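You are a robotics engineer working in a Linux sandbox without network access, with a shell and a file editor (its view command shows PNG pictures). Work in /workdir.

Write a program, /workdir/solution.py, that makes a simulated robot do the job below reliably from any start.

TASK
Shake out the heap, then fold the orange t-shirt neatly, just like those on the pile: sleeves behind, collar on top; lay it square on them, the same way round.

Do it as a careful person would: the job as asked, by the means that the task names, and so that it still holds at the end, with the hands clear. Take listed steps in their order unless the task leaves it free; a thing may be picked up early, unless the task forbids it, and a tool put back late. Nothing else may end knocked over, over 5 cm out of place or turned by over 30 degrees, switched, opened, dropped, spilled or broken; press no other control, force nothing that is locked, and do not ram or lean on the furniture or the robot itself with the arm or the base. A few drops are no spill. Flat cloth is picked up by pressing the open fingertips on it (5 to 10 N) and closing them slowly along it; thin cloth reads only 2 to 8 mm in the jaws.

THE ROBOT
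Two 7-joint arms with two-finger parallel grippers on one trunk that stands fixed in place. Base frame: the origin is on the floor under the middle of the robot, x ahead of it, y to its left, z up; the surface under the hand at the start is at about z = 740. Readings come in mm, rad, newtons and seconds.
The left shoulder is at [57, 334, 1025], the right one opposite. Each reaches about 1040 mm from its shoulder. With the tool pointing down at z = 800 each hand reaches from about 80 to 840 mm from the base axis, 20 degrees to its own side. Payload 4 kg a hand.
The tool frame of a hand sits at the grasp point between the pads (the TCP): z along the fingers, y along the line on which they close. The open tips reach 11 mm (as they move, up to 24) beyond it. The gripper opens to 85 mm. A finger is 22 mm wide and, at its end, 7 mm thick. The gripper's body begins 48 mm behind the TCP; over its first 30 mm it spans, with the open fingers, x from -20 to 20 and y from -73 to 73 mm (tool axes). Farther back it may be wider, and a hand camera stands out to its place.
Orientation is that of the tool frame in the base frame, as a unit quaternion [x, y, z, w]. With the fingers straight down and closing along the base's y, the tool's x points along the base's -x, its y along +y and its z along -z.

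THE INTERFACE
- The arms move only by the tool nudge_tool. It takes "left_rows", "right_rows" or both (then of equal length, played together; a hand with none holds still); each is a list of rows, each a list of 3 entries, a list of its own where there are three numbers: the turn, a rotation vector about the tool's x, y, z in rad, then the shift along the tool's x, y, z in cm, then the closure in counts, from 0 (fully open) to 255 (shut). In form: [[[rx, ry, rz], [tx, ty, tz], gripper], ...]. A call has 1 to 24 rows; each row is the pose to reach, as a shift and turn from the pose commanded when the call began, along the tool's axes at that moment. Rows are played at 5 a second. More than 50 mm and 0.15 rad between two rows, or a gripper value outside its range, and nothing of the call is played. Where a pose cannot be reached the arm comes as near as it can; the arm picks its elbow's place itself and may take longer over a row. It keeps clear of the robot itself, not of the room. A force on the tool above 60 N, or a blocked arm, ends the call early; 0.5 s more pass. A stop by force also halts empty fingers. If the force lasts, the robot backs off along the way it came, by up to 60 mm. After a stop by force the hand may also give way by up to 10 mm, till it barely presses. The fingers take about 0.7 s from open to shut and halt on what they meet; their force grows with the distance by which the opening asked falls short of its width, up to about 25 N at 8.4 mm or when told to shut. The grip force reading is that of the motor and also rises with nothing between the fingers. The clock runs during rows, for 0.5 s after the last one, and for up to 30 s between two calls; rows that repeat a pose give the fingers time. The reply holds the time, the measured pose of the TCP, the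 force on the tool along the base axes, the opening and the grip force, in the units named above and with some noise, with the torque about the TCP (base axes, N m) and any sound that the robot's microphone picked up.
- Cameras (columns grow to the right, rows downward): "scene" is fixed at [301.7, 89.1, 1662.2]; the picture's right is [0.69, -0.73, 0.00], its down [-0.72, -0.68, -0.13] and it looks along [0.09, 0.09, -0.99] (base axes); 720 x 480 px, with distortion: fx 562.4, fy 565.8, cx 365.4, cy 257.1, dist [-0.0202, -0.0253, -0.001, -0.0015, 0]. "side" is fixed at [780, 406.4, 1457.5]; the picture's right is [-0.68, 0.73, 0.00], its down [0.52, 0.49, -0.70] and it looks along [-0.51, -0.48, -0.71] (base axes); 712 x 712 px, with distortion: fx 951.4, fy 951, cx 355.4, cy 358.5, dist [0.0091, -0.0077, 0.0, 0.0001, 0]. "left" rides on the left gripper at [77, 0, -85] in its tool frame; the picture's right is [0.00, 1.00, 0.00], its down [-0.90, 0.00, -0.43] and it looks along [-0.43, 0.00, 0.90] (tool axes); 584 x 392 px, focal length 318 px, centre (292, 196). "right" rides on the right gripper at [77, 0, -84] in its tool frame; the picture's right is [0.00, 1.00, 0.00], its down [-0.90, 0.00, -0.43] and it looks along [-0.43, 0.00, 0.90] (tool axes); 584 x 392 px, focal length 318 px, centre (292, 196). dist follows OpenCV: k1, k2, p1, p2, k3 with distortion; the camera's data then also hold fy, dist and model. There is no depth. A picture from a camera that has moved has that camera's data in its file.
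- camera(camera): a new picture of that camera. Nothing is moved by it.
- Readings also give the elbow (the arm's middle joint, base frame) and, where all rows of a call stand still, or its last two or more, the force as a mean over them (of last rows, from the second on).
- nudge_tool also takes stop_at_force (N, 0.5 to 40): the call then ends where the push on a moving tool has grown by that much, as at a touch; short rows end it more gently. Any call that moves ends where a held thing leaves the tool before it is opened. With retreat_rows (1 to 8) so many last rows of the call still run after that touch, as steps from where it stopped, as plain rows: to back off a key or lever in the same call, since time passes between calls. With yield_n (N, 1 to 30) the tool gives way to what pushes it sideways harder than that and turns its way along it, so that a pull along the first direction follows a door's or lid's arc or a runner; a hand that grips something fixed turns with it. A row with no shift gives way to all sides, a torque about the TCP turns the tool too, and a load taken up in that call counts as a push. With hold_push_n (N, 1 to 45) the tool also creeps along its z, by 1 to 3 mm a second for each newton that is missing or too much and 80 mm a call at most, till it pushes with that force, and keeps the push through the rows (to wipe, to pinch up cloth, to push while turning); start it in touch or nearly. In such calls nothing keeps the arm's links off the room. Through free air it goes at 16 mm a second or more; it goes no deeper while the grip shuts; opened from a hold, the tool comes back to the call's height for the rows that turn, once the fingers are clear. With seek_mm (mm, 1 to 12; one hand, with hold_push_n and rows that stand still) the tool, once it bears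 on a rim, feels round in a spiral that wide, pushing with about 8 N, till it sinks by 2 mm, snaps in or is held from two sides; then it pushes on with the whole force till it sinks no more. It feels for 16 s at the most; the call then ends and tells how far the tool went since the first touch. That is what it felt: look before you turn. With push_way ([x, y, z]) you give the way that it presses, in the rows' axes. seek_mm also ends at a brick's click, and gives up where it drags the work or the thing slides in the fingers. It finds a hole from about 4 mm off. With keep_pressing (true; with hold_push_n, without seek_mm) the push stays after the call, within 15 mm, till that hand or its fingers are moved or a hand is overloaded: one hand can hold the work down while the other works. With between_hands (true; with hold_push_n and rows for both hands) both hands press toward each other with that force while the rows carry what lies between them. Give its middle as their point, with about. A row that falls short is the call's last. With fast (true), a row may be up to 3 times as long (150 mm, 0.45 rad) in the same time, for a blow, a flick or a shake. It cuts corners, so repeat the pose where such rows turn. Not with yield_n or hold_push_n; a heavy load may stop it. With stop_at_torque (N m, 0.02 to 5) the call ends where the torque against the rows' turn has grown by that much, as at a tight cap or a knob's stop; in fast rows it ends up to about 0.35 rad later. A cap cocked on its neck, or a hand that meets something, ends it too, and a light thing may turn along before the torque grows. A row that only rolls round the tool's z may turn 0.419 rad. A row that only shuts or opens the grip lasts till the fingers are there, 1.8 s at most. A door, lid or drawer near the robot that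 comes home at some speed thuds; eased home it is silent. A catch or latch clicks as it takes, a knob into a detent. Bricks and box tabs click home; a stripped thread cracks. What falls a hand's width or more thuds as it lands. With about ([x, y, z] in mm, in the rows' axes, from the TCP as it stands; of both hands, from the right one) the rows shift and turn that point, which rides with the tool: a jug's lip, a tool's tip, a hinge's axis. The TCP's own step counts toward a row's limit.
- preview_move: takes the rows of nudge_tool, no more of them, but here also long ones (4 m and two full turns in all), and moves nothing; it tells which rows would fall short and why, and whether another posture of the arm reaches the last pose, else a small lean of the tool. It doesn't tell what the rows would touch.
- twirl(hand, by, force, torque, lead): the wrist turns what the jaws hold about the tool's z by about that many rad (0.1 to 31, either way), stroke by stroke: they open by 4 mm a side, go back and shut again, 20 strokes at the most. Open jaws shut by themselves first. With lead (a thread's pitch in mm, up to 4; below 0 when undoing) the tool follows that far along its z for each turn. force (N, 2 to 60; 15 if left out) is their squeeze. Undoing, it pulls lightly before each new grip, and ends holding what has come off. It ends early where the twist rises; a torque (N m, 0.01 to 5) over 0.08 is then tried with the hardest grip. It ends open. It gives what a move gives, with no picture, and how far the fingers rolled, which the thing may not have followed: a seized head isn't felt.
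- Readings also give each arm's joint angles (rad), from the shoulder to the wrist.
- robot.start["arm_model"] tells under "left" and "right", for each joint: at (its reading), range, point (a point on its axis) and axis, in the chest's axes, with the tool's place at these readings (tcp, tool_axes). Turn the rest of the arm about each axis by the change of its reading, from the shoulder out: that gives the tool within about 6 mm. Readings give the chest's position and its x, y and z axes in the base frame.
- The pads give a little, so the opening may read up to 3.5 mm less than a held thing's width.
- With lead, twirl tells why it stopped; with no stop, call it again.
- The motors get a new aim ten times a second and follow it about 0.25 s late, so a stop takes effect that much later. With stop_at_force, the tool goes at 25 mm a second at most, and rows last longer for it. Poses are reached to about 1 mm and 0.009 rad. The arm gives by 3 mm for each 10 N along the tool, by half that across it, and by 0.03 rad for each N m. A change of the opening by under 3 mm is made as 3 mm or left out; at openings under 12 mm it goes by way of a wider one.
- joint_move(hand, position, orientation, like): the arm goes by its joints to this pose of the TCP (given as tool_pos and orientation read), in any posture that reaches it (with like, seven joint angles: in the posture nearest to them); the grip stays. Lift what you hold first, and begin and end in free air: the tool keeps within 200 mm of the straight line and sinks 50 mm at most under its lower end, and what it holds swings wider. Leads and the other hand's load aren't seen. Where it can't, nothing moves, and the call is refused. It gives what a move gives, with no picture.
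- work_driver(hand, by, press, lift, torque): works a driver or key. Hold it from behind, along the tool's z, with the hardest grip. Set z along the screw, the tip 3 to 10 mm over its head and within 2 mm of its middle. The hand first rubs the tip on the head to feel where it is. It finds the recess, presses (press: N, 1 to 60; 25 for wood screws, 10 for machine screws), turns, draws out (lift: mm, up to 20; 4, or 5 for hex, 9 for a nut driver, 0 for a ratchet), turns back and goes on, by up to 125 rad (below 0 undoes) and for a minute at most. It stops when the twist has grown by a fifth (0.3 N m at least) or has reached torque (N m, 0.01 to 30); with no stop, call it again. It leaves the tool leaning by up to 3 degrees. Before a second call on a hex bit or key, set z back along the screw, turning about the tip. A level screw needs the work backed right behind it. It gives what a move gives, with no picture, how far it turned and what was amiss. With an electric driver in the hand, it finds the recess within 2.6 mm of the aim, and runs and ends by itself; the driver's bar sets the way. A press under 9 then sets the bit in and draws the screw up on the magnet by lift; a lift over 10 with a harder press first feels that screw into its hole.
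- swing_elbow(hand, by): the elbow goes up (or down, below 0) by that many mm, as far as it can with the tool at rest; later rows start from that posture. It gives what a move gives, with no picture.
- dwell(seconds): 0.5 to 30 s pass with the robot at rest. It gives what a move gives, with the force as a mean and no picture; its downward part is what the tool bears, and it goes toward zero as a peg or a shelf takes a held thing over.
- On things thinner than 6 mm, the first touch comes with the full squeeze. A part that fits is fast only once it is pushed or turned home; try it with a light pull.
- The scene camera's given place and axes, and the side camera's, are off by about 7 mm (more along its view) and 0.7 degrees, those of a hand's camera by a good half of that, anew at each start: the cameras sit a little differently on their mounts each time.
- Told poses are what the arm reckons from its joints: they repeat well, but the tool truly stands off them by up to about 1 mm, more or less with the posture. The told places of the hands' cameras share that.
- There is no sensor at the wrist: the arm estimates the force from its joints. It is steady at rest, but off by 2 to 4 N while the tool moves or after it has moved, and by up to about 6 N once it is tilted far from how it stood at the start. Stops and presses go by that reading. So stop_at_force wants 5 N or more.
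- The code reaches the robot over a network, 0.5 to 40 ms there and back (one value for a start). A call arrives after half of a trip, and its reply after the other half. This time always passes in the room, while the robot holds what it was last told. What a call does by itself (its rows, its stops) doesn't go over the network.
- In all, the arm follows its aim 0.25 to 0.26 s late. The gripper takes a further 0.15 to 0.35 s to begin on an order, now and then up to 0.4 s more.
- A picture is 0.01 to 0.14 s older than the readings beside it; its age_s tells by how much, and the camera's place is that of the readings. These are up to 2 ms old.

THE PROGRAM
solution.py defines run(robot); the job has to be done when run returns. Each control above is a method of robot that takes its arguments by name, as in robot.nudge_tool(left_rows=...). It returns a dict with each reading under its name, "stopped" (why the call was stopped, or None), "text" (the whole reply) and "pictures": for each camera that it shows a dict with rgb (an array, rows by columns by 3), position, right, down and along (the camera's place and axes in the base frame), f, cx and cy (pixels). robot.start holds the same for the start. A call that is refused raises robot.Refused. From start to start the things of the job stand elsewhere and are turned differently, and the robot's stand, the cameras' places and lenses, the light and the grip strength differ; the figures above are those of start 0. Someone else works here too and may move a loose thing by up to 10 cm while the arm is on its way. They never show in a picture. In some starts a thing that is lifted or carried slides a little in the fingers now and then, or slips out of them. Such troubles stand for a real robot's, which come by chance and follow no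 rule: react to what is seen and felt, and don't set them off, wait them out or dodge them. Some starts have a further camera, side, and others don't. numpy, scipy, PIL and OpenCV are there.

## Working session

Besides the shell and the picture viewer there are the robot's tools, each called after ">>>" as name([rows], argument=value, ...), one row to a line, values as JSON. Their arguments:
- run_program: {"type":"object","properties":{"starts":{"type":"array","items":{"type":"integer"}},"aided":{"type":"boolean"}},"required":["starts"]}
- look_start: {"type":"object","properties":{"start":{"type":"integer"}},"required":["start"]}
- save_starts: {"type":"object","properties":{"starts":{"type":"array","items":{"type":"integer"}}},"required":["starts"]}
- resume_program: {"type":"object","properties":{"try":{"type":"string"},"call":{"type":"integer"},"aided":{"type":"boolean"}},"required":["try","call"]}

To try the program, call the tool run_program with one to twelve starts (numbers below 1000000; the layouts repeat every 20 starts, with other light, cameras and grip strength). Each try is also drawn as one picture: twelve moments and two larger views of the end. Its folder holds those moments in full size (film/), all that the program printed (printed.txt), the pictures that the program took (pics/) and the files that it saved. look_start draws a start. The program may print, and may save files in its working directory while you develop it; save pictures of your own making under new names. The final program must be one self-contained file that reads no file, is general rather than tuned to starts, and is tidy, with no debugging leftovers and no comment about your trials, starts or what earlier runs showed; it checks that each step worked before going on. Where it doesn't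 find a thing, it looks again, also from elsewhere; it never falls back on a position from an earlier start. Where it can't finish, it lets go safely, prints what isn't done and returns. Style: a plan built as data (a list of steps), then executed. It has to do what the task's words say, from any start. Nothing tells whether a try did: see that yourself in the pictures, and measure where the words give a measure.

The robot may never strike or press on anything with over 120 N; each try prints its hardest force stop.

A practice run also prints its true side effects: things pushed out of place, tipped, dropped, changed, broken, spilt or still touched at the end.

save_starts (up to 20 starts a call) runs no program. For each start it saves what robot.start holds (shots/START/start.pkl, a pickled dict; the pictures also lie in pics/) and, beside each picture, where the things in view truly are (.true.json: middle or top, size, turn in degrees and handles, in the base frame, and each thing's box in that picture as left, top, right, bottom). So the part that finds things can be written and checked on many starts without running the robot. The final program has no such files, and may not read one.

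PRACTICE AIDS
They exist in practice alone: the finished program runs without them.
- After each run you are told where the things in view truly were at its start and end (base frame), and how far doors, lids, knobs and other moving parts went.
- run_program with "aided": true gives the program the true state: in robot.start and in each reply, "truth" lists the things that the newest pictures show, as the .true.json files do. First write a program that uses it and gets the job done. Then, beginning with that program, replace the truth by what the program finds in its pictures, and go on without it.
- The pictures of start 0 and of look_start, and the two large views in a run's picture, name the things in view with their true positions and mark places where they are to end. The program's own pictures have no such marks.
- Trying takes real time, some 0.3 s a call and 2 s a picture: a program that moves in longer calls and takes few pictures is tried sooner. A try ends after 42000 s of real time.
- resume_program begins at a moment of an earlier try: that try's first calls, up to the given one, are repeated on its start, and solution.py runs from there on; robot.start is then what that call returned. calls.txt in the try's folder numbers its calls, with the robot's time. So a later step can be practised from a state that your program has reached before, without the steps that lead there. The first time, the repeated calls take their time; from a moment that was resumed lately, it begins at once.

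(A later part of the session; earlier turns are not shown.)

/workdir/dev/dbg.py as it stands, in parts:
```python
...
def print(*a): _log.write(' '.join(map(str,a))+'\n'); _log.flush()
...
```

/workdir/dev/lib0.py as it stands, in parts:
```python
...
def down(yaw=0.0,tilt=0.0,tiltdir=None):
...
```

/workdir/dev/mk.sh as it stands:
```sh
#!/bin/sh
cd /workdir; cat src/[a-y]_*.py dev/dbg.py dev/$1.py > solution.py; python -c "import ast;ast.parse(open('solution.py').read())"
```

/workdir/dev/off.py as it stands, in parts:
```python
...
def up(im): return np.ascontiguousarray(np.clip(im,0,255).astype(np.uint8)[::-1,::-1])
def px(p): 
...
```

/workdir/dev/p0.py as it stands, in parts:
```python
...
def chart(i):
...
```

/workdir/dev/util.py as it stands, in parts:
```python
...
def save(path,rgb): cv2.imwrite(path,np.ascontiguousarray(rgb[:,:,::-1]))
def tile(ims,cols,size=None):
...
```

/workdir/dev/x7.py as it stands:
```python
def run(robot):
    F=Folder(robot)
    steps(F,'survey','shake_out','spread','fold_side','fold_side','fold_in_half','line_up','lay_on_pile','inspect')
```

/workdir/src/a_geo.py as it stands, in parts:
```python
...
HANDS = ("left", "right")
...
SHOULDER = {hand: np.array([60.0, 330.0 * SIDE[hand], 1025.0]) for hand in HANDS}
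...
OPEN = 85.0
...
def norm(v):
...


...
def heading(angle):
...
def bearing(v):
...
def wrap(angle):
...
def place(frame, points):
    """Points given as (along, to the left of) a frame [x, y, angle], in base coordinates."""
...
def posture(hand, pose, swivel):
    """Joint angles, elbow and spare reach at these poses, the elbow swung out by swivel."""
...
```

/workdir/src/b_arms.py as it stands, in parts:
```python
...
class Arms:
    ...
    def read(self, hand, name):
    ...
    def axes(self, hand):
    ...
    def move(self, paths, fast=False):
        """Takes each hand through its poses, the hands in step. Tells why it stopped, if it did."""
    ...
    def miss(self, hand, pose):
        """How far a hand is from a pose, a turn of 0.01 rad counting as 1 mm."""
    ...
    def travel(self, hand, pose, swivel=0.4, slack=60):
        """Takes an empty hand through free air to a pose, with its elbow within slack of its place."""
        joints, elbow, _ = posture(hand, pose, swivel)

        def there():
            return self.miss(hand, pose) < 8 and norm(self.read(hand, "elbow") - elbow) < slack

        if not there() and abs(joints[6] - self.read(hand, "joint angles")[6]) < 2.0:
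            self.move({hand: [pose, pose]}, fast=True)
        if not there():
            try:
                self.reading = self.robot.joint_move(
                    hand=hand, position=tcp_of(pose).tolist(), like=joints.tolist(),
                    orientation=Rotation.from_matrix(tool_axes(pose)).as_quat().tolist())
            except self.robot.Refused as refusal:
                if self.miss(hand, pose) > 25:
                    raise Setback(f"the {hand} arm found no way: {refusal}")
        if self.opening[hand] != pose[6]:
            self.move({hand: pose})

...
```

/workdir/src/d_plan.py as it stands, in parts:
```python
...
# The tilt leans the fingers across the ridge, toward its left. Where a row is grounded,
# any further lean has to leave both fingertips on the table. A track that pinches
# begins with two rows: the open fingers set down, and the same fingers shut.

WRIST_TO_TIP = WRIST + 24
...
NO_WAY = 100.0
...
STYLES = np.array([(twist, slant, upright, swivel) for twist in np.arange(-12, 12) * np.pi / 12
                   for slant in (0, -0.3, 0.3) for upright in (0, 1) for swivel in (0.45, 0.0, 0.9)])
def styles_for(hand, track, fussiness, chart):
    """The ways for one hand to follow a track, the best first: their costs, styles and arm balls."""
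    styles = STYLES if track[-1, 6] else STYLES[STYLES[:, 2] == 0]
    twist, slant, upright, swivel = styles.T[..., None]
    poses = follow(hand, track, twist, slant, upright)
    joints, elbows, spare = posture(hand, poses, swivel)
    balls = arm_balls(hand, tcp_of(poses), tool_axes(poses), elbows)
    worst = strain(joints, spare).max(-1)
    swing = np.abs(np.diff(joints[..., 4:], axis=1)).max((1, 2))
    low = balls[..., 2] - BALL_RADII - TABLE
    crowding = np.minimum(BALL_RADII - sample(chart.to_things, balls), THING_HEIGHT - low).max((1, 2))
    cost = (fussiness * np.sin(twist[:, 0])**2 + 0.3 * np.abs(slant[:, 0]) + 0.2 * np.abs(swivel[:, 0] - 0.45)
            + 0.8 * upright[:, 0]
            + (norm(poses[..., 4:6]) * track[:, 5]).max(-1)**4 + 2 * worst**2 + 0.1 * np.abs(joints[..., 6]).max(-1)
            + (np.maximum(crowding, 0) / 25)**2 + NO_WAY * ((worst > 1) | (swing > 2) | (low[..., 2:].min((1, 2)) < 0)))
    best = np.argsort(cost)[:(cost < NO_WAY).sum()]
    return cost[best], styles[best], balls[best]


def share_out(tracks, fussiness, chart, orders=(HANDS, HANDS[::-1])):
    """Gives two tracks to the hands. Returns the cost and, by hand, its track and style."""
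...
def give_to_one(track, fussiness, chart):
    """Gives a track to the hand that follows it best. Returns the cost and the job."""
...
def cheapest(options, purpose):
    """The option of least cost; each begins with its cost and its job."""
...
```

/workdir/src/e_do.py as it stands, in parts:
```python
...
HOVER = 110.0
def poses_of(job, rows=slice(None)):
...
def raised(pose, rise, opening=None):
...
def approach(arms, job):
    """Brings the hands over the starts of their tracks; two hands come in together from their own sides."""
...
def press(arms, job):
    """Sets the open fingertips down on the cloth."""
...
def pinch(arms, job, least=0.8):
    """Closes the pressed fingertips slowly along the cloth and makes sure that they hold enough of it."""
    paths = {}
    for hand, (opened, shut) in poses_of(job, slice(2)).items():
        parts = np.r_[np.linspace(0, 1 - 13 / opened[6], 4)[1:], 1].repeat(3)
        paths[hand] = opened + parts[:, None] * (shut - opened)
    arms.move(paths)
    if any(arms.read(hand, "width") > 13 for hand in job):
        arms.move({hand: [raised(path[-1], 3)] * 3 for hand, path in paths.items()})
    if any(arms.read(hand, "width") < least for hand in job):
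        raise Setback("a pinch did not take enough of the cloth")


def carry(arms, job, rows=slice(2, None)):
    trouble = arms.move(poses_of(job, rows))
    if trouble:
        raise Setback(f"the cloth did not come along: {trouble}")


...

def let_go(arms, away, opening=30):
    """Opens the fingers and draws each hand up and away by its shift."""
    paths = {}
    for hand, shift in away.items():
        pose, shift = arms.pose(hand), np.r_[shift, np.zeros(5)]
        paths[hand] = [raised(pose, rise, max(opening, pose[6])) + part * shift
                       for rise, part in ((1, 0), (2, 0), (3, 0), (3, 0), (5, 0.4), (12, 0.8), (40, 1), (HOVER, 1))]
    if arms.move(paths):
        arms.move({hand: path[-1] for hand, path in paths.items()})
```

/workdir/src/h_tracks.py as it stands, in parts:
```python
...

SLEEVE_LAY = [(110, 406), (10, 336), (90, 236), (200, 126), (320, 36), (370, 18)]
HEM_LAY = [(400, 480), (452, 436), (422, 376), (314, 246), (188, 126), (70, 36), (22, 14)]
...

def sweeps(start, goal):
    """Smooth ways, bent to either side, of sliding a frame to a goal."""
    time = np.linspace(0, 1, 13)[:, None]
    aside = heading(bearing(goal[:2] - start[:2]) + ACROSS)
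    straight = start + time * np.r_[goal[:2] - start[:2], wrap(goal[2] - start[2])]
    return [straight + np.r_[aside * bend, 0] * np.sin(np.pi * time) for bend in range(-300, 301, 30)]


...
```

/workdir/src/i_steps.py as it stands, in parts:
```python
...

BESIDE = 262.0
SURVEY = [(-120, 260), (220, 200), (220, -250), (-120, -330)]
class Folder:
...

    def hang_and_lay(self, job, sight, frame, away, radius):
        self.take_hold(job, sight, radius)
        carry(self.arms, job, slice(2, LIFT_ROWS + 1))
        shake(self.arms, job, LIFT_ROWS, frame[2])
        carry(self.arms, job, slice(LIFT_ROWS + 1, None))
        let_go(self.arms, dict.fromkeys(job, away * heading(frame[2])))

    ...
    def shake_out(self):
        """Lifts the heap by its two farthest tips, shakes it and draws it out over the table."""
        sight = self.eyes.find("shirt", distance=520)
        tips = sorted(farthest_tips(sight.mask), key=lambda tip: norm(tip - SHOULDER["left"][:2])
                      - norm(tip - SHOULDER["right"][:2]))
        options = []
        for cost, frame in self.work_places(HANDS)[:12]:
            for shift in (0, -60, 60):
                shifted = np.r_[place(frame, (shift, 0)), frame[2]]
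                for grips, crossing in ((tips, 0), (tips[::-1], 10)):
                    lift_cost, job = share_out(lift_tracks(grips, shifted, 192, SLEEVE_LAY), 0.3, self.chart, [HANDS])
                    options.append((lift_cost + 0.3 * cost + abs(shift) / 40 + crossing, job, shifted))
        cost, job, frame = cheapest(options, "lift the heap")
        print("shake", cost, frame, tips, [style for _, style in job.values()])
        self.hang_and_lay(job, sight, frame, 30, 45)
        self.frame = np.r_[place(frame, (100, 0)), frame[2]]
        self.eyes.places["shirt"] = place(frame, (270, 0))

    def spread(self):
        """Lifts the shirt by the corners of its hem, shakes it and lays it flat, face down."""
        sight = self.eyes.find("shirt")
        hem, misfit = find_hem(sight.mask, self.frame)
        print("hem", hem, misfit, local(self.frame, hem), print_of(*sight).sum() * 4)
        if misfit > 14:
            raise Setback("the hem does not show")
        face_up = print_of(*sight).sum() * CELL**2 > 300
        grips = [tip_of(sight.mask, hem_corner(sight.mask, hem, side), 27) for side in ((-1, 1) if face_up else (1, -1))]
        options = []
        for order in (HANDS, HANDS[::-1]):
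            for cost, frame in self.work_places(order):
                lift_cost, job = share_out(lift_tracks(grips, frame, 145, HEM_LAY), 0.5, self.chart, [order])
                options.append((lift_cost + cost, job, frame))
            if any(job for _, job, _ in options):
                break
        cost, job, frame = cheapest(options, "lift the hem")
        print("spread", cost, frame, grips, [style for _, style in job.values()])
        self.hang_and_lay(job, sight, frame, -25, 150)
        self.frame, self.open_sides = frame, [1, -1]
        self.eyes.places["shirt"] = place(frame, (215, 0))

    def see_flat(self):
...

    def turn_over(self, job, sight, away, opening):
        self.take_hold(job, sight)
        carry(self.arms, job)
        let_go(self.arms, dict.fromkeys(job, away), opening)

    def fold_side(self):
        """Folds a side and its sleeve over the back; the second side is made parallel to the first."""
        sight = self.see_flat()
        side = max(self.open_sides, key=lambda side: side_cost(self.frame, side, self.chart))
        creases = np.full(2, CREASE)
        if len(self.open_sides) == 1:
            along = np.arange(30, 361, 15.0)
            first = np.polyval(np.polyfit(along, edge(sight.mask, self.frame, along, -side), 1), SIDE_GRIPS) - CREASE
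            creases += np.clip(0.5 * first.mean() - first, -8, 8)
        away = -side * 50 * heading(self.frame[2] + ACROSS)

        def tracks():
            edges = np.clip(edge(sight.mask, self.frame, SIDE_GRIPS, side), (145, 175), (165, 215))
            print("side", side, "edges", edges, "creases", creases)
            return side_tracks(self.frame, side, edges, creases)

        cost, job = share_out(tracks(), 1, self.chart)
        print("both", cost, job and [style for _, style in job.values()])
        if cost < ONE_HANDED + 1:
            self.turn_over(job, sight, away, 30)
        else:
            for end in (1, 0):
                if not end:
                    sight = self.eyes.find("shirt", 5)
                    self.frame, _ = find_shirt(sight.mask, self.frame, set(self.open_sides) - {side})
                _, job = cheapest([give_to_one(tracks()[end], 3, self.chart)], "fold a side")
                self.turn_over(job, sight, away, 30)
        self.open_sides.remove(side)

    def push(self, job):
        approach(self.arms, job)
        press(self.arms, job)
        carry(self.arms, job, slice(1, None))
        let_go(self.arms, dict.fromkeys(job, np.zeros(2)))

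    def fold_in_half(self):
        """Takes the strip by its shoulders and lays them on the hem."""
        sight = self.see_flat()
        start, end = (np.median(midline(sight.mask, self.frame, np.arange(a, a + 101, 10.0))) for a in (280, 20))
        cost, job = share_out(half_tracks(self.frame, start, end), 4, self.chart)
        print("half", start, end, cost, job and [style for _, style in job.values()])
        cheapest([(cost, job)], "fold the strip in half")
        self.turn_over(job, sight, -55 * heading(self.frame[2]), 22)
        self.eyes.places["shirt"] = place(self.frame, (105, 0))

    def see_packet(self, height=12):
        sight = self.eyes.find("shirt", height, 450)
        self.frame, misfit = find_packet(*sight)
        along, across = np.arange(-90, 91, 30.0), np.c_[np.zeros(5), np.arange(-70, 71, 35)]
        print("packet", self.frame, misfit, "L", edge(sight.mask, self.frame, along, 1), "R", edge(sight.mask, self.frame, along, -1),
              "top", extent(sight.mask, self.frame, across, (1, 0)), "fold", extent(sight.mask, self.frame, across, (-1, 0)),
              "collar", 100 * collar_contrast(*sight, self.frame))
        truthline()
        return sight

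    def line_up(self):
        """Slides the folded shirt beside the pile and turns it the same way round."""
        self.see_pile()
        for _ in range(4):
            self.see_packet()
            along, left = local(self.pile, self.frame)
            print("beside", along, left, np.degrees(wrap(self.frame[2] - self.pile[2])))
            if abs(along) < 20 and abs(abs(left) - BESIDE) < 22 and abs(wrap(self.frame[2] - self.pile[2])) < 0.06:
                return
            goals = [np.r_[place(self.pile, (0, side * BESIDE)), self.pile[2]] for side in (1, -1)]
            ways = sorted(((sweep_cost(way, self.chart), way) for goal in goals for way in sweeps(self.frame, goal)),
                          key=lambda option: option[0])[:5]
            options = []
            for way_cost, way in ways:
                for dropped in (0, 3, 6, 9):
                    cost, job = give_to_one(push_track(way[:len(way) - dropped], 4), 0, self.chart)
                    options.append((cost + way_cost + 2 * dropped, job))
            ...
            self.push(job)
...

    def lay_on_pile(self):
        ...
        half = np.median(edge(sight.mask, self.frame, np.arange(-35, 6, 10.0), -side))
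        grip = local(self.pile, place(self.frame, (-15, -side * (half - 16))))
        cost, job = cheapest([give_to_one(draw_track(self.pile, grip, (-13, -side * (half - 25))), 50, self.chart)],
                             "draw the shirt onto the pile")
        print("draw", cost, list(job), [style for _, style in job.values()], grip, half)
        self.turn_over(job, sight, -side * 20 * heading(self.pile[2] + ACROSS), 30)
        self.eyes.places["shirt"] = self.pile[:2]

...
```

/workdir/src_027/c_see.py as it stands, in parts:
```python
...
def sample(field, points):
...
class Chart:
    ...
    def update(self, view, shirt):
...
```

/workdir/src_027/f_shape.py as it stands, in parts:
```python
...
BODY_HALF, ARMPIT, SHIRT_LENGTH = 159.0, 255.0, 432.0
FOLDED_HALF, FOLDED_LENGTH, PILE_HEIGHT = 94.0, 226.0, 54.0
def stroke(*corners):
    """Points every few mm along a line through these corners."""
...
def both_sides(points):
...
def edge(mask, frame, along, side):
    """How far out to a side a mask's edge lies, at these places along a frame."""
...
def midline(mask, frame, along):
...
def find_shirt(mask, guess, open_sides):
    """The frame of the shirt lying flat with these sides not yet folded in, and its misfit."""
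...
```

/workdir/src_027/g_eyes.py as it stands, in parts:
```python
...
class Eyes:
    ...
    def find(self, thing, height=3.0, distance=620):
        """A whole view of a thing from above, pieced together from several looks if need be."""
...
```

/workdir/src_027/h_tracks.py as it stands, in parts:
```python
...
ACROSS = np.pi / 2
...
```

View /workdir/view/a.png

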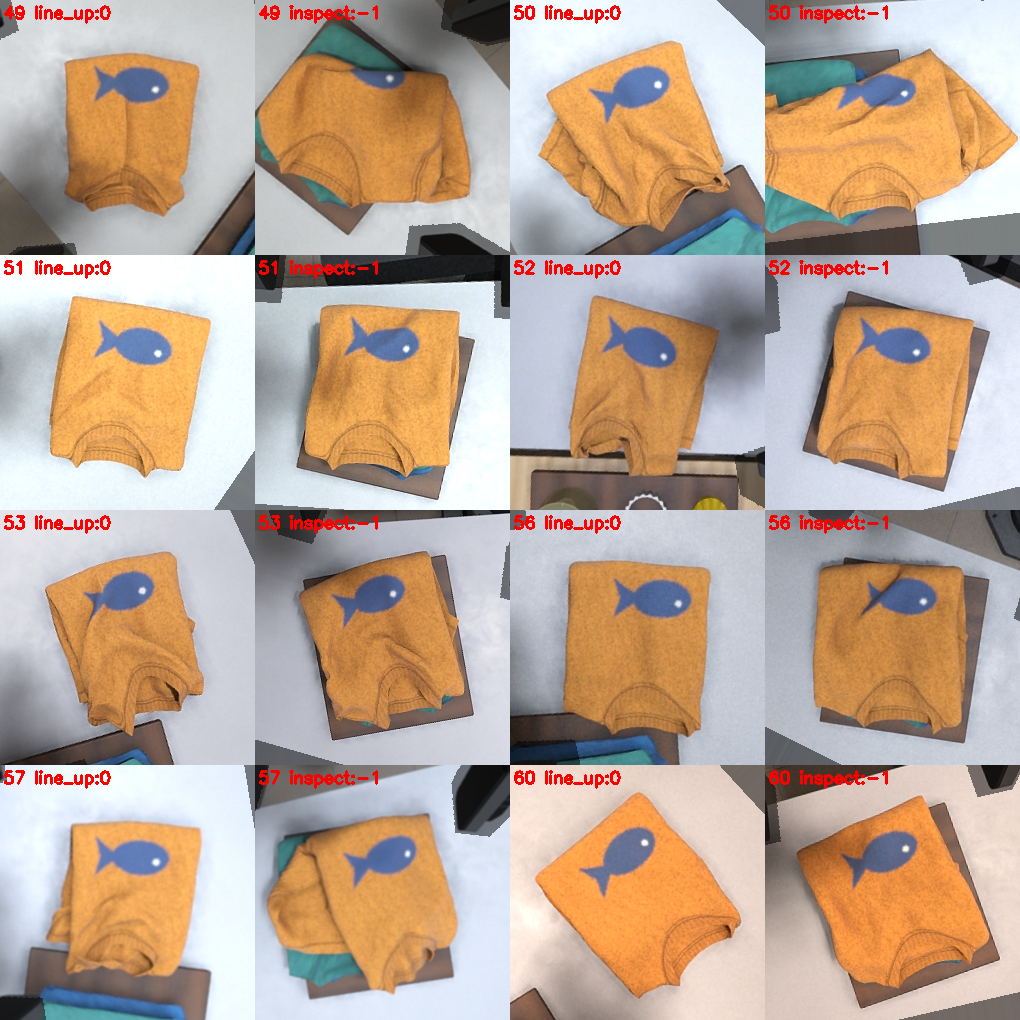

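```bash
cd /workdir && for s in 51 56 60; do grep -E '^packet|^flat' runs/029_start$s/log.txt | sed -n '2,4p;$p' | sed 's/^\(flat\|packet\) \[[^]]*\]/\1/; s/\.\([] ]\)/\1/g; s/  */ /g' | cut -c1-200; done
python - <<'EOF'
def sub(f,a,b):
    s=open(f).read(); assert a in s,(f,a); open(f,'w').write(s.replace(a,b))
f='src/b_arms.py'
sub(f,'''        """Takes an empty hand through free air to a pose, with its elbow within slack of its place."""
        joints, elbow, _ = posture(hand, pose, swivel)

        def there():
            return self.miss(hand, pose) < 8 and norm(self.read(hand, "elbow") - elbow) < slack
''','''        """Takes an empty hand through free air to a pose, with its elbow within slack of its place."""
        joints, elbow, _ = posture(hand, pose, swivel)

        def there():
            return (self.miss(hand, pose) < 8 and norm(self.read(hand, "elbow") - elbow) < slack
                    and np.abs(self.read(hand, "joint angles") - joints).max() < slack / 40)
''')
f='src/d_plan.py'
sub(f,'''A track that pinches
# begins with two rows: the open fingers set down, and the same fingers shut.''','''A track that pinches
# begins with two rows: the open fingers set down, and the same fingers shut.
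# The last row of a track is where the fingers go once they have let go.''')
sub(f,"styles = STYLES if track[-1, 6] else","styles = STYLES if track[-2, 6] else")
f='src/e_do.py'
s=open(f).read()
s=s.replace("rows=slice(2, None)","rows=slice(2, -1)")
s=s.replace('''    arms.move(paths)
    if any(arms.read(hand, "width") > 13 for hand in job):''','''    if arms.move(paths) or any(arms.read(hand, "width") > 13 for hand in job):''')
a=s.index('def let_go')
s=s[:a]+'''def let_go(arms, job):
    """Opens the fingers where they are, and draws them off to the ends of their tracks and up."""
    paths = {}
    for hand, end in poses_of(job, -1).items():
        pose = arms.pose(hand, end[3])
        sinking = end[6] / 2 * abs(arms.axes(hand)[2, 1])
        paths[hand] = [raised(pose, sinking + rise, end[6]) for rise in (1, 2, 3, 3)] + [end, raised(end, HOVER)]
    if arms.move(paths):
        arms.move({hand: path[-1] for hand, path in paths.items()})
'''
open(f,'w').write(s)
f='src/h_tracks.py'
s=open(f).read()
a=s.index('SLEEVE_LAY = '); b=s.index('def sweeps')
s=s[:a]+'''SLEEVE_LAY = [(110, 406), (10, 336), (90, 236), (200, 126), (320, 36), (370, 18), (390, 45)]
HEM_LAY = [(400, 480), (452, 436), (422, 376), (314, 246), (188, 126), (70, 36), (22, 14), (6, 42)]
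LIFT_ROWS = 6
CREASE = 91.0
SIDE_GRIPS, SIDE_SLACKS = (22, 305), (6, 14)
SHOULDER_GRIP, HALF_END = (384, 66), 0


def track_in(frame, rows):
    """Rows of [along, left, height, ridge, opening, grounded, tilt] in a frame, as a track."""
    rows = np.array(rows, float)
    return np.c_[place(frame, rows[:, :2]), rows[:, 2], rows[:, 3] + frame[2], rows[:, 4:]]


def lay_tracks(frame, half, path):
    """Two tracks, side by side, that lay hanging cloth along a path of (along, height)."""
    return [track_in(frame, [[along, side * half, height, ACROSS, 30 * ((along, height) == path[-1]), 0, 0]
                             for along, height in path]) for side in (1, -1)]


def lift_tracks(grips, frame, half, path):
    """Two tracks that pinch the cloth at two places, lift it, turn it to a frame and lay it there."""
    facing = frame[2] + wrap(bearing(grips[0] - grips[1]) - ACROSS - frame[2])
    start = np.r_[(grips[0] + grips[1]) / 2, facing, norm(grips[0] - grips[1]) / 2]
    end = np.r_[place(frame, [path[0][0], 0]), frame[2], half]
    bars = start + np.array([0, 0, 0.05, 0.3, 0.55, 0.8])[:, None] * (end - start)
    heights = path[0][1] * np.array([0, 0.004, 0.28, 0.6, 0.82, 0.95])
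    return [np.vstack([np.c_[place(bars[:, :3], bars[:, 3:] * [0, side]), heights, bars[:, 2] + ACROSS,
                             38 * (heights == 0), heights < 5, np.zeros(LIFT_ROWS)], laying])
            for side, laying in zip((1, -1), lay_tracks(frame, half, path))]


def arc(frame, start, end, inward, opening, landing, brush, steps):
    """The track that rolls an edge up against a finger set down at start, turns it over to end and brushes it down."""
    start, end, time = np.array(start, float), np.array(end, float), np.linspace(0, 1, steps + 1)[1:]
    ridge, part = inward - ACROSS, 0.25 * (1 - np.cos(np.pi * time)) + 0.5 * time
    heights = 2 + landing * time + 0.41 * norm(end - start) * np.sin(np.pi * time)
    return track_in(frame, [[*(start - opening / 2 * heading(inward)), -1, ridge, opening, 1, 0.07],
                            [*start, 1.5, ridge, 0, 1, 0.07]]
                    + [[*(start + p * (end - start)), h, ridge, 0, 0, -0.35 * p] for p, h in zip(part, heights)]
                    + [[*(end + brush * heading(inward)), 36, ridge, 22, 0, -0.35]])


def side_tracks(frame, side, edges=(BODY_HALF, 200), creases=(CREASE, CREASE), steps=8):
    """The tracks at hem and sleeve that fold a side over, so that it creases this far from the middle."""
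    return [arc(frame, (along, side * (out - 28)), (along, side * (2 * crease - out + 28 + slack)),
                -side * ACROSS, 38, landing, 24, steps)
            for along, out, crease, slack, landing in zip(SIDE_GRIPS, edges, creases, SIDE_SLACKS, (8, 12))]


def half_tracks(frame, start=0.0, end=0.0, steps=10):
    """The tracks that bring the shoulders down on the hem, their middle going from start to end across."""
    along, out = SHOULDER_GRIP
    return [arc(frame, (along, start + side * out), (HALF_END, end + side * out), np.pi, 44, 16, 38, steps)
            for side in (1, -1)]


def push_track(frames, along, height):
    """The track of open fingers that press on a place of the cloth and slide it through these frames."""
    frames = np.vstack([frames, frames[-1]])
    rows = np.tile([0, 0, height, 0, 76, 1, 0.0], (len(frames), 1))
    rows[:, :2], rows[:, 3] = place(frames, (along, 0)), frames[:, 2]
    rows[-1, 2], rows[-1, 4] = 50, OPEN
    return rows


def draw_track(pile, edge_point, end):
    """The track that scoops up an edge of a packet beside the pile and draws it up and across, in the pile's frame."""
    along, left = edge_point
    side, bite = np.sign(left), 46
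    lefts = [side * (FOLDED_HALF + 60)] + list(np.linspace(side * (FOLDED_HALF + 20), end[1], 9)[[0, 1, 3, 4, 5, 6, 7, 8]])
    heights = [40, 85, 115, 146, 150, 148, 132, 102, 70]
    alongs = np.interp(range(len(heights)), [0, 3], [along, end[0]])
    return track_in(pile, [[along, left + side * (bite - 29), -2, 0, 58, 1, 0.2 * side],
                           [along, left + side * bite, -1, 0, 0, 1, 0.5 * side]]
                    + [[*row, 0, 0, 0, 0] for row in zip(alongs, lefts, heights)]
                    + [[end[0], end[1] - side * 18, 92, 0, 30, 0, 0]])


# ---------------------------------------------------------- a place to work

FOOTPRINT = both_sides(np.array([(0, 0), (0, 80), (0, 160), (85, 160), (170, 160), (260, 170), (300, 190),
                                 (350, 190), (400, 120), (430, 50), (210, 0), (330, 60), (100, 60)], float))
STRIP = both_sides(stroke((0, 0), (0, 85), (400, 85), (430, 50), (420, 0))[::4])
ONE_HANDED, AWKWARD = 3.0, 4.0


def lattice(*axes):
    return np.stack(np.meshgrid(*axes), -1).reshape(-1, len(axes))


def best_frames(frames, costs, parts, count, found=()):
    """The cheapest few frames with their costs; the costly parts are added only while a frame can still win."""
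    found = list(found)
    for cost, frame in sorted(zip(costs, map(tuple, frames))):
        bound = found[count - 1][0] if len(found) >= count else NO_WAY
        for part in parts:
            cost += part(np.array(frame)) if cost < bound else 0
        if cost < bound:
            bisect.insort(found, (cost, frame))
    return found


def room_cost(frames, outline, chart):
    """Grows where an outline comes near other things or the table's edge, or lies beyond an arm's reach."""
    room = sample(chart.room, place(frames[:, None], outline)).min(-1)
    ends = place(frames[:, None], [(0, 0), (400, 0)])
    far = np.maximum(*(norm(ends - SHOULDER[hand][:2]).max(-1) for hand in HANDS))
    return (np.maximum(30 - room, 0) / 20)**2 + NO_WAY * ((room < -10) | (far > 1100))


def side_cost(frame, side, chart):
    tracks = side_tracks(frame, side, steps=2)
    cost = share_out(tracks, 1, chart)[0]
    return cost if cost < ONE_HANDED else min(cost, ONE_HANDED + sum(give_to_one(t, 1, chart)[0] for t in tracks))


def half_cost(frame, chart):
    return share_out(half_tracks(frame, steps=3), 4, chart)[0]


def work_places(chart, order, pile):
    """Frames in which the hands, in this order, can lay the shirt and then fold it, the best first."""
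    parts = [lambda frame: share_out(lay_tracks(frame, 145, HEM_LAY[1::2]), 0, chart, [order])[0],
             lambda frame: min(half_cost(frame, chart), AWKWARD + 2),
             lambda frame: side_cost(frame, 1, chart),
             lambda frame: side_cost(frame, -1, chart)]

    def search(frames, found):
        turning = 0.5 * wrap(frames[:, 2] + np.pi - pile[2])**2 / np.pi
        return best_frames(frames, room_cost(frames, FOOTPRINT, chart) + turning, parts, 6, found)

    found = search(lattice(np.arange(0, 1000, 40), np.arange(-1000, 1000, 40), np.arange(-15, 15) * np.pi / 15), [])
    for _, frame in found[:3]:
        found = search(frame + lattice([-14, 0, 14], [-14, 0, 14], [-0.07, 0, 0.07]), found)
    return [(cost, np.array(frame)) for cost, frame in found]


def strip_places(chart, frame):
    """Frames near its present one in which the strip is easier to fold in half, the best first."""
    moves = lattice(np.arange(-200, 201, 20), np.arange(-200, 201, 20), np.arange(-4, 5) * 0.1)
    middles = np.r_[place(frame, (215, 0)), frame[2]] + moves
    frames = np.c_[place(middles, (-215, 0)), middles[:, 2]]
    costs = room_cost(frames, STRIP, chart) + norm(moves * [1, 1, 250]) / 150
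    return [(cost, np.array(frame)) for cost, frame in best_frames(frames, costs, [lambda f: half_cost(f, chart)], 4)]


'''+s[b:]
open(f,'w').write(s)
f='src/i_steps.py'
sub(f,"BESIDE = 262.0","BESIDE = 288.0")
sub(f,"def hang_and_lay(self, job, sight, frame, away, radius):","def hang_and_lay(self, job, sight, frame, radius):")
sub(f,'''slice(LIFT_ROWS + 1, None))
        let_go(self.arms, dict.fromkeys(job, away * heading(frame[2])))''','''slice(LIFT_ROWS + 1, -1))
        let_go(self.arms, job)''')
sub(f,"frame, 30, 45)","frame, 45)"); sub(f,"frame, -25, 150)","frame, 150)")
sub(f,"def turn_over(self, job, sight, away, opening):","def turn_over(self, job, sight):")
sub(f,"let_go(self.arms, dict.fromkeys(job, away), opening)","let_go(self.arms, job)")
sub(f,"        away = -side * 50 * heading(self.frame[2] + ACROSS)\n","")
s=open(f).read()
a=s.index("        def tracks():"); b=s.index("    def see_packet")
s=s[:a]+'''        edges = np.clip(edge(sight.mask, self.frame, SIDE_GRIPS, side), (145, 175), (165, 215))
        tracks = side_tracks(self.frame, side, edges, creases)
        cost, job = share_out(tracks, 1, self.chart)
        print("both", cost, job and [style for _, style in job.values()], side, edges, creases)
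        self.open_sides.remove(side)
        if cost < ONE_HANDED + 1:
            return self.turn_over(job, sight)
        self.turn_over(cheapest([give_to_one(tracks[1], 3, self.chart)], "fold a sleeve in")[1], sight)
        sight = self.eyes.find("shirt", 5)
        self.frame, _ = find_shirt(sight.mask, self.frame, self.open_sides)
        edges[0] = edge(sight.mask, self.frame, SIDE_GRIPS[:1], side)[0]
        print("corner", edge(sight.mask, self.frame, np.arange(10, 400, 30), side))
        if edges[0] > CREASE + 25:
            track = side_tracks(self.frame, side, edges, creases)[0]
            self.turn_over(cheapest([give_to_one(track, 3, self.chart)], "fold a side in")[1], sight)

    def push(self, job):
        approach(self.arms, job)
        press(self.arms, job)
        carry(self.arms, job, slice(1, -1))
        let_go(self.arms, job)

    def make_room(self):
        """Slides the strip to where both hands can fold it in half, if it does not lie there."""
        self.see_flat()
        staying = share_out(half_tracks(self.frame), 4, self.chart)[0]
        if staying < AWKWARD:
            return
        options = [(staying - 1, "stay", self.frame)]
        for cost, goal in strip_places(self.chart, self.frame):
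            way = np.linspace(self.frame, goal, 5)
            both, job = share_out([push_track(way, along, 1.5) for along in (90, 340)], 0, self.chart)
            options.append((cost + 0.2 * both, job, goal))
            one, job = give_to_one(push_track(way, 215, 1.5), 1, self.chart)
            options.append((cost + 0.2 * one + 2, job, goal))
        cost, job, goal = cheapest(options, "slide the strip")
        print("NOTE slide", round(staying, 1), round(cost, 1), len(job), goal - self.frame)
        if job != "stay":
            self.push(job)
            self.frame, self.eyes.places["shirt"] = goal, place(goal, (215, 0))

    def fold_in_half(self):
        """Takes the strip by its shoulders and lays them on the hem."""
        sight = self.see_flat()
        start, end = (np.median(midline(sight.mask, self.frame, np.arange(a, a + 101, 10.0))) for a in (280, 20))
        cost, job = share_out(half_tracks(self.frame, start, end), 4, self.chart)
        print("half", start, end, cost, job and [style for _, style in job.values()])
        cheapest([(cost, job)], "fold the strip in half")
        self.turn_over(job, sight)
        self.eyes.places["shirt"] = place(self.frame, (105, 0))

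'''+s[b:]
s=s.replace("push_track(way[:len(way) - dropped], 4)","push_track(way[:len(way) - dropped], 0, 4)")
s=s.replace("place(self.frame, (-15, -side * (half - 16)))","place(self.frame, (-15, -side * half))")
s=s.replace("(-13, -side * (half - 25))","(-11, -side * (half - 26))")
s=s.replace("self.turn_over(job, sight, -side * 20 * heading(self.pile[2] + ACROSS), 30)","self.turn_over(job, sight)")
open(f,'w').write(s)
sub('dev/x7.py',"'fold_in_half'","'make_room','fold_in_half'")
EOF
cat > dev/p3.py <<'EOF'
__name__='x'; exec(open('/workdir/dev/p0.py').read())
P=pickle.load(open('/workdir/view/piles.pkl','rb'))
P.update({5:np.array([60,-860,-0.5]),6:np.array([365,-734,-0.66]),10:np.array([498,-463,-0.03]),12:np.array([421,-41,0.17]),18:np.array([720,140,0.65])})
r=lambda x:round(float(x),1)
for i in map(int,sys.argv[1:]):
    ch,mos=chart(i); t=time.time()
    W=work_places(ch,HANDS,P[i])
    pickle.dump(W,open(f'/workdir/view/W{i}.pkl','wb'))
    if not W: print(i,'none',f'{time.time()-t:.0f}s'); continue
    c,f=W[0]; hc,job=share_out(half_tracks(f),4,ch); t1=time.time()-t
    S=strip_places(ch,f) if hc>AWKWARD else []
    print(i,f'{t1:.0f}+{time.time()-t-t1:.0f}s',r(c),f[:2],round(np.degrees(f[2])),'room',round(sample(ch.room,place(f,FOOTPRINT)).min()),'lay',r(share_out(lay_tracks(f,145,HEM_LAY),0,ch,[HANDS])[0]),'half',r(hc),'sides',[r(side_cost(f,g,ch)) for g in (1,-1)],
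      S and ('slide',r(S[0][0]),(place(S[0][1],(215,0))-place(f,(215,0))).round(),r(S[0][1][2]-f[2]),r(share_out(half_tracks(S[0][1]),4,ch)[0]),r(share_out([push_track(np.linspace(f,S[0][1],5),a,1.5) for a in (90,340)],0,ch)[0])),flush=True)
EOF
export OMP_NUM_THREADS=1 OPENBLAS_NUM_THREADS=1; (timeout 550 python dev/p3.py 0 1 2 3 4 5 6 7 8 9 > view/o1.txt 2>&1 &  timeout 550 python dev/p3.py 10 11 12 13 14 15 16 17 18 19 > view/o2.txt 2>&1; wait); cat view/o1.txt view/o2.txt | cut -c1-200
```

```text
flat 2.6850855 L [149 156 156 159 159 186 187 176] R [ 69 80 87 91 96 95 99 101]
flat 3.1298015 L [105 105 103 99 94 91 92 92] R [ 70 79 84 88 92 93 99 101]
packet 5.3755655 L [97 95 94 95 93 93 94] R [92 93 96 97 95 93 87] top [106 105 99 105 97] fold [112 113 116 115 114] collar 5.6877637
packet 5.2677164 L [87 91 96 98 94 97 86] R [99 95 92 94 96 98 95] top [103 104 98 104 92] fold [106 110 111 115 119] collar 6.815733
flat 2.7711356 L [157 159 158 159 159 190 194 169] R [59 59 66 67 67 64 64 63]
flat 2.5781524 L [ 94 96 100 104 107 111 112 115] R [74 70 74 75 75 73 73 73]
packet 7.028274 L [94 94 95 96 95 93 94] R [97 95 94 95 94 95 91] top [ 98 109 110 109 111] fold [113 116 117 115 114] collar 4.6669645
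packet 7.2202253 L [ 96 98 100 102 101 101 97] R [ 99 99 101 101 103 101 70] top [ 90 106 99 98 112] fold [107 112 110 108 109] collar 4.3738976
flat 2.4775884 L [148 158 159 158 160 205 206 180] R [67 78 82 84 80 72 70 69]
flat 2.125408 L [ 80 85 93 101 102 103 105 106] R [79 87 87 86 85 81 83 85]
packet 7.6197634 L [96 95 95 97 97 91 88] R [95 97 95 95 95 95 93] top [102 118 105 108 112] fold [119 118 118 117 118] collar 5.6302624
packet 7.4681845 L [ 94 95 94 98 100 101 97] R [ 97 97 95 95 104 98 69] top [ 91 104 97 103 108] fold [117 117 118 117 118] collar 5.5603104
0 30+0s 3.0 [ 786. -160.] 140 room 35 lay 1.4 half 1.1 sides [0.3, 0.9] []
1 20+27s 6.4 [786. 254.] -108 room 26 lay 0.5 half 6.0 sides [1.9, 0.4] ('slide', 2.5, array([-100.,   20.]), 0.3, 1.6, 0.1)
2 12+29s 8.8 [480.  80.] 8 room 28 lay 0.2 half 9.7 sides [0.8, 0.6] ('slide', 7.4, array([  0., -40.]), 0.4, 6.7, 0.1)
3 17+55s 8.4 [440.  66.] -12 room 23 lay 0.2 half 7.2 sides [0.6, 0.4] ('slide', 5.2, array([-60.,   0.]), 0.0, 4.8, 0.1)
4 35+0s 2.1 [586. 320.] -104 room 31 lay 0.3 half 0.8 sides [0.5, 0.4] []
5 5+4s 14.4 [ 240. -734.] 40 room 10 lay 100.0 half 100.0 sides [1.5, 3.6] []
6 4+2s 11.4 [ 466. -626.] 48 room 7 lay 0.3 half 4.9 sides [0.8, 3.8] ('slide', 5.4, array([-20.,  20.]), 0.0, 4.0, 1.2)
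7 10+0s 8.8 [ 266. -440.] 8 room 26 lay 0.6 half 3.3 sides [1.0, 2.6] []
8 29+0s 3.6 [ 546. -266.] 88 room 26 lay 0.2 half 2.2 sides [0.4, 0.7] []
9 7+0s 9.1 [ 466. -600.] 44 room 12 lay 0.4 half 2.0 sides [0.9, 4.1] []
10 18+0s 4.4 [ 826. -226.] 156 room 40 lay 100.0 half 1.3 sides [0.5, 1.0] []
11 49+0s 2.3 [ 734. -226.] 136 room 54 lay 0.6 half 0.8 sides [0.3, 0.7] []
12 27+0s 6.3 [440. 520.] -96 room 8 lay 0.2 half 3.2 sides [0.7, 1.0] []
13 29+0s 2.8 [ 574. -306.] 100 room 25 lay 0.2 half 1.1 sides [0.5, 0.6] []
14 5+5s 11.8 [ 346. -414.] -8 room 16 lay 0.7 half 100.0 sides [1.5, 1.7] ('slide', 6.7, array([ 20., -40.]), 0.4, 6.0, 1.0)
15 6+4s 12.1 [ 320. -614.] 36 room 11 lay 0.3 half 7.6 sides [0.9, 3.7] ('slide', 7.2, array([20.,  0.]), 0.0, 4.4, 0.8)
16 15+19s 8.4 [ 706. -240.] 96 room 14 lay 0.3 half 4.9 sides [0.3, 1.8] ('slide', 4.8, array([-120.,   20.]), -0.2, 2.9, 0.0)
17 5+2s 12.2 [ 400. -654.] 40 room 14 lay 0.3 half 8.3 sides [1.3, 3.6] ('slide', 5.2, array([-40.,  60.]), 0.1, 3.7, 2.1)
18 6+0s 7.7 [400. 600.] -48 room 32 lay 0.2 half 2.7 sides [3.5, 0.8] []
19 22+0s 4.9 [626. 226.] -92 room 22 lay 0.3 half 2.1 sides [1.7, 0.3] []
```

```bash
cd /workdir && sed -i 's/lay_tracks(frame, 145, HEM_LAY\[1::2\])/lay_tracks(frame, 145, HEM_LAY)/' src/h_tracks.py && export OMP_NUM_THREADS=1 OPENBLAS_NUM_THREADS=1 && timeout 300 python dev/p3.py 5 10 14 | cut -c1-200; cat > dev/t3.py <<'EOF'
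__name__='x'; exec(open('/workdir/dev/p0.py').read())
ch,mos=chart(5)
F=lattice(np.arange(0,1000,20),np.arange(-1000,0,20),np.arange(-30,30)*np.pi/30)
c=room_cost(F,STRIP,ch); print((c<NO_WAY).sum())
for cost,f in best_frames(F,c,[lambda f:half_cost(f,ch)],5)[:5]: print('strip',round(cost,1),np.array(f))
c=room_cost(F,FOOTPRINT,ch); print((c<NO_WAY).sum())
for cost,f in best_frames(F,c,[lambda f:share_out(lay_tracks(f,145,HEM_LAY),0,ch)[0]],5)[:5]: print('lay',round(cost,1),np.array(f))
im=up(np.where((ch.room>0)[...,None],mos,mos*0.4)); 
for h in HANDS: cv2.circle(im,tuple(px(SHOULDER[h][:2])),10,(0,0,255),-1)
cv2.circle(im,tuple(px(SHOULDER['left'][:2])),500,(255,0,255),1)
save('/workdir/view/a.png',np.ascontiguousarray(im[150:750,700:1300]))
EOF
timeout 250 python dev/t3.py; dev/mk.sh x7
```

```text
5 5+4s 14.9 [ 240. -720.] 36 room 4 lay 1.2 half 100.0 sides [2.0, 3.5] ('slide', 11.6, array([-60.,  80.]), 0.2, 100.0, 1.8)
10 20+0s 5.4 [ 760. -240.] 148 room 19 lay 1.6 half 1.6 sides [0.9, 0.9] []
14 4+4s 11.8 [ 346. -414.] -8 room 16 lay 0.7 half 100.0 sides [1.5, 1.7] ('slide', 6.7, array([ 20., -40.]), 0.4, 6.0, 1.0)
356
strip 5.8 [ 580.   -560.     -3.04]
strip 6.5 [ 560.   -560.     -3.04]
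strip 6.6 [ 540.   -440.     -2.62]
strip 6.7 [ 580.   -520.     -2.93]
strip 7.0 [ 500.   -400.     -2.51]
89
lay 1.9 [ 560.   -460.     -2.51]
lay 2.0 [ 260.   -740.      0.42]
lay 2.3 [ 240.   -700.      0.31]
lay 2.4 [ 540.   -440.     -2.41]
lay 2.4 [ 540.   -420.     -2.41]
```

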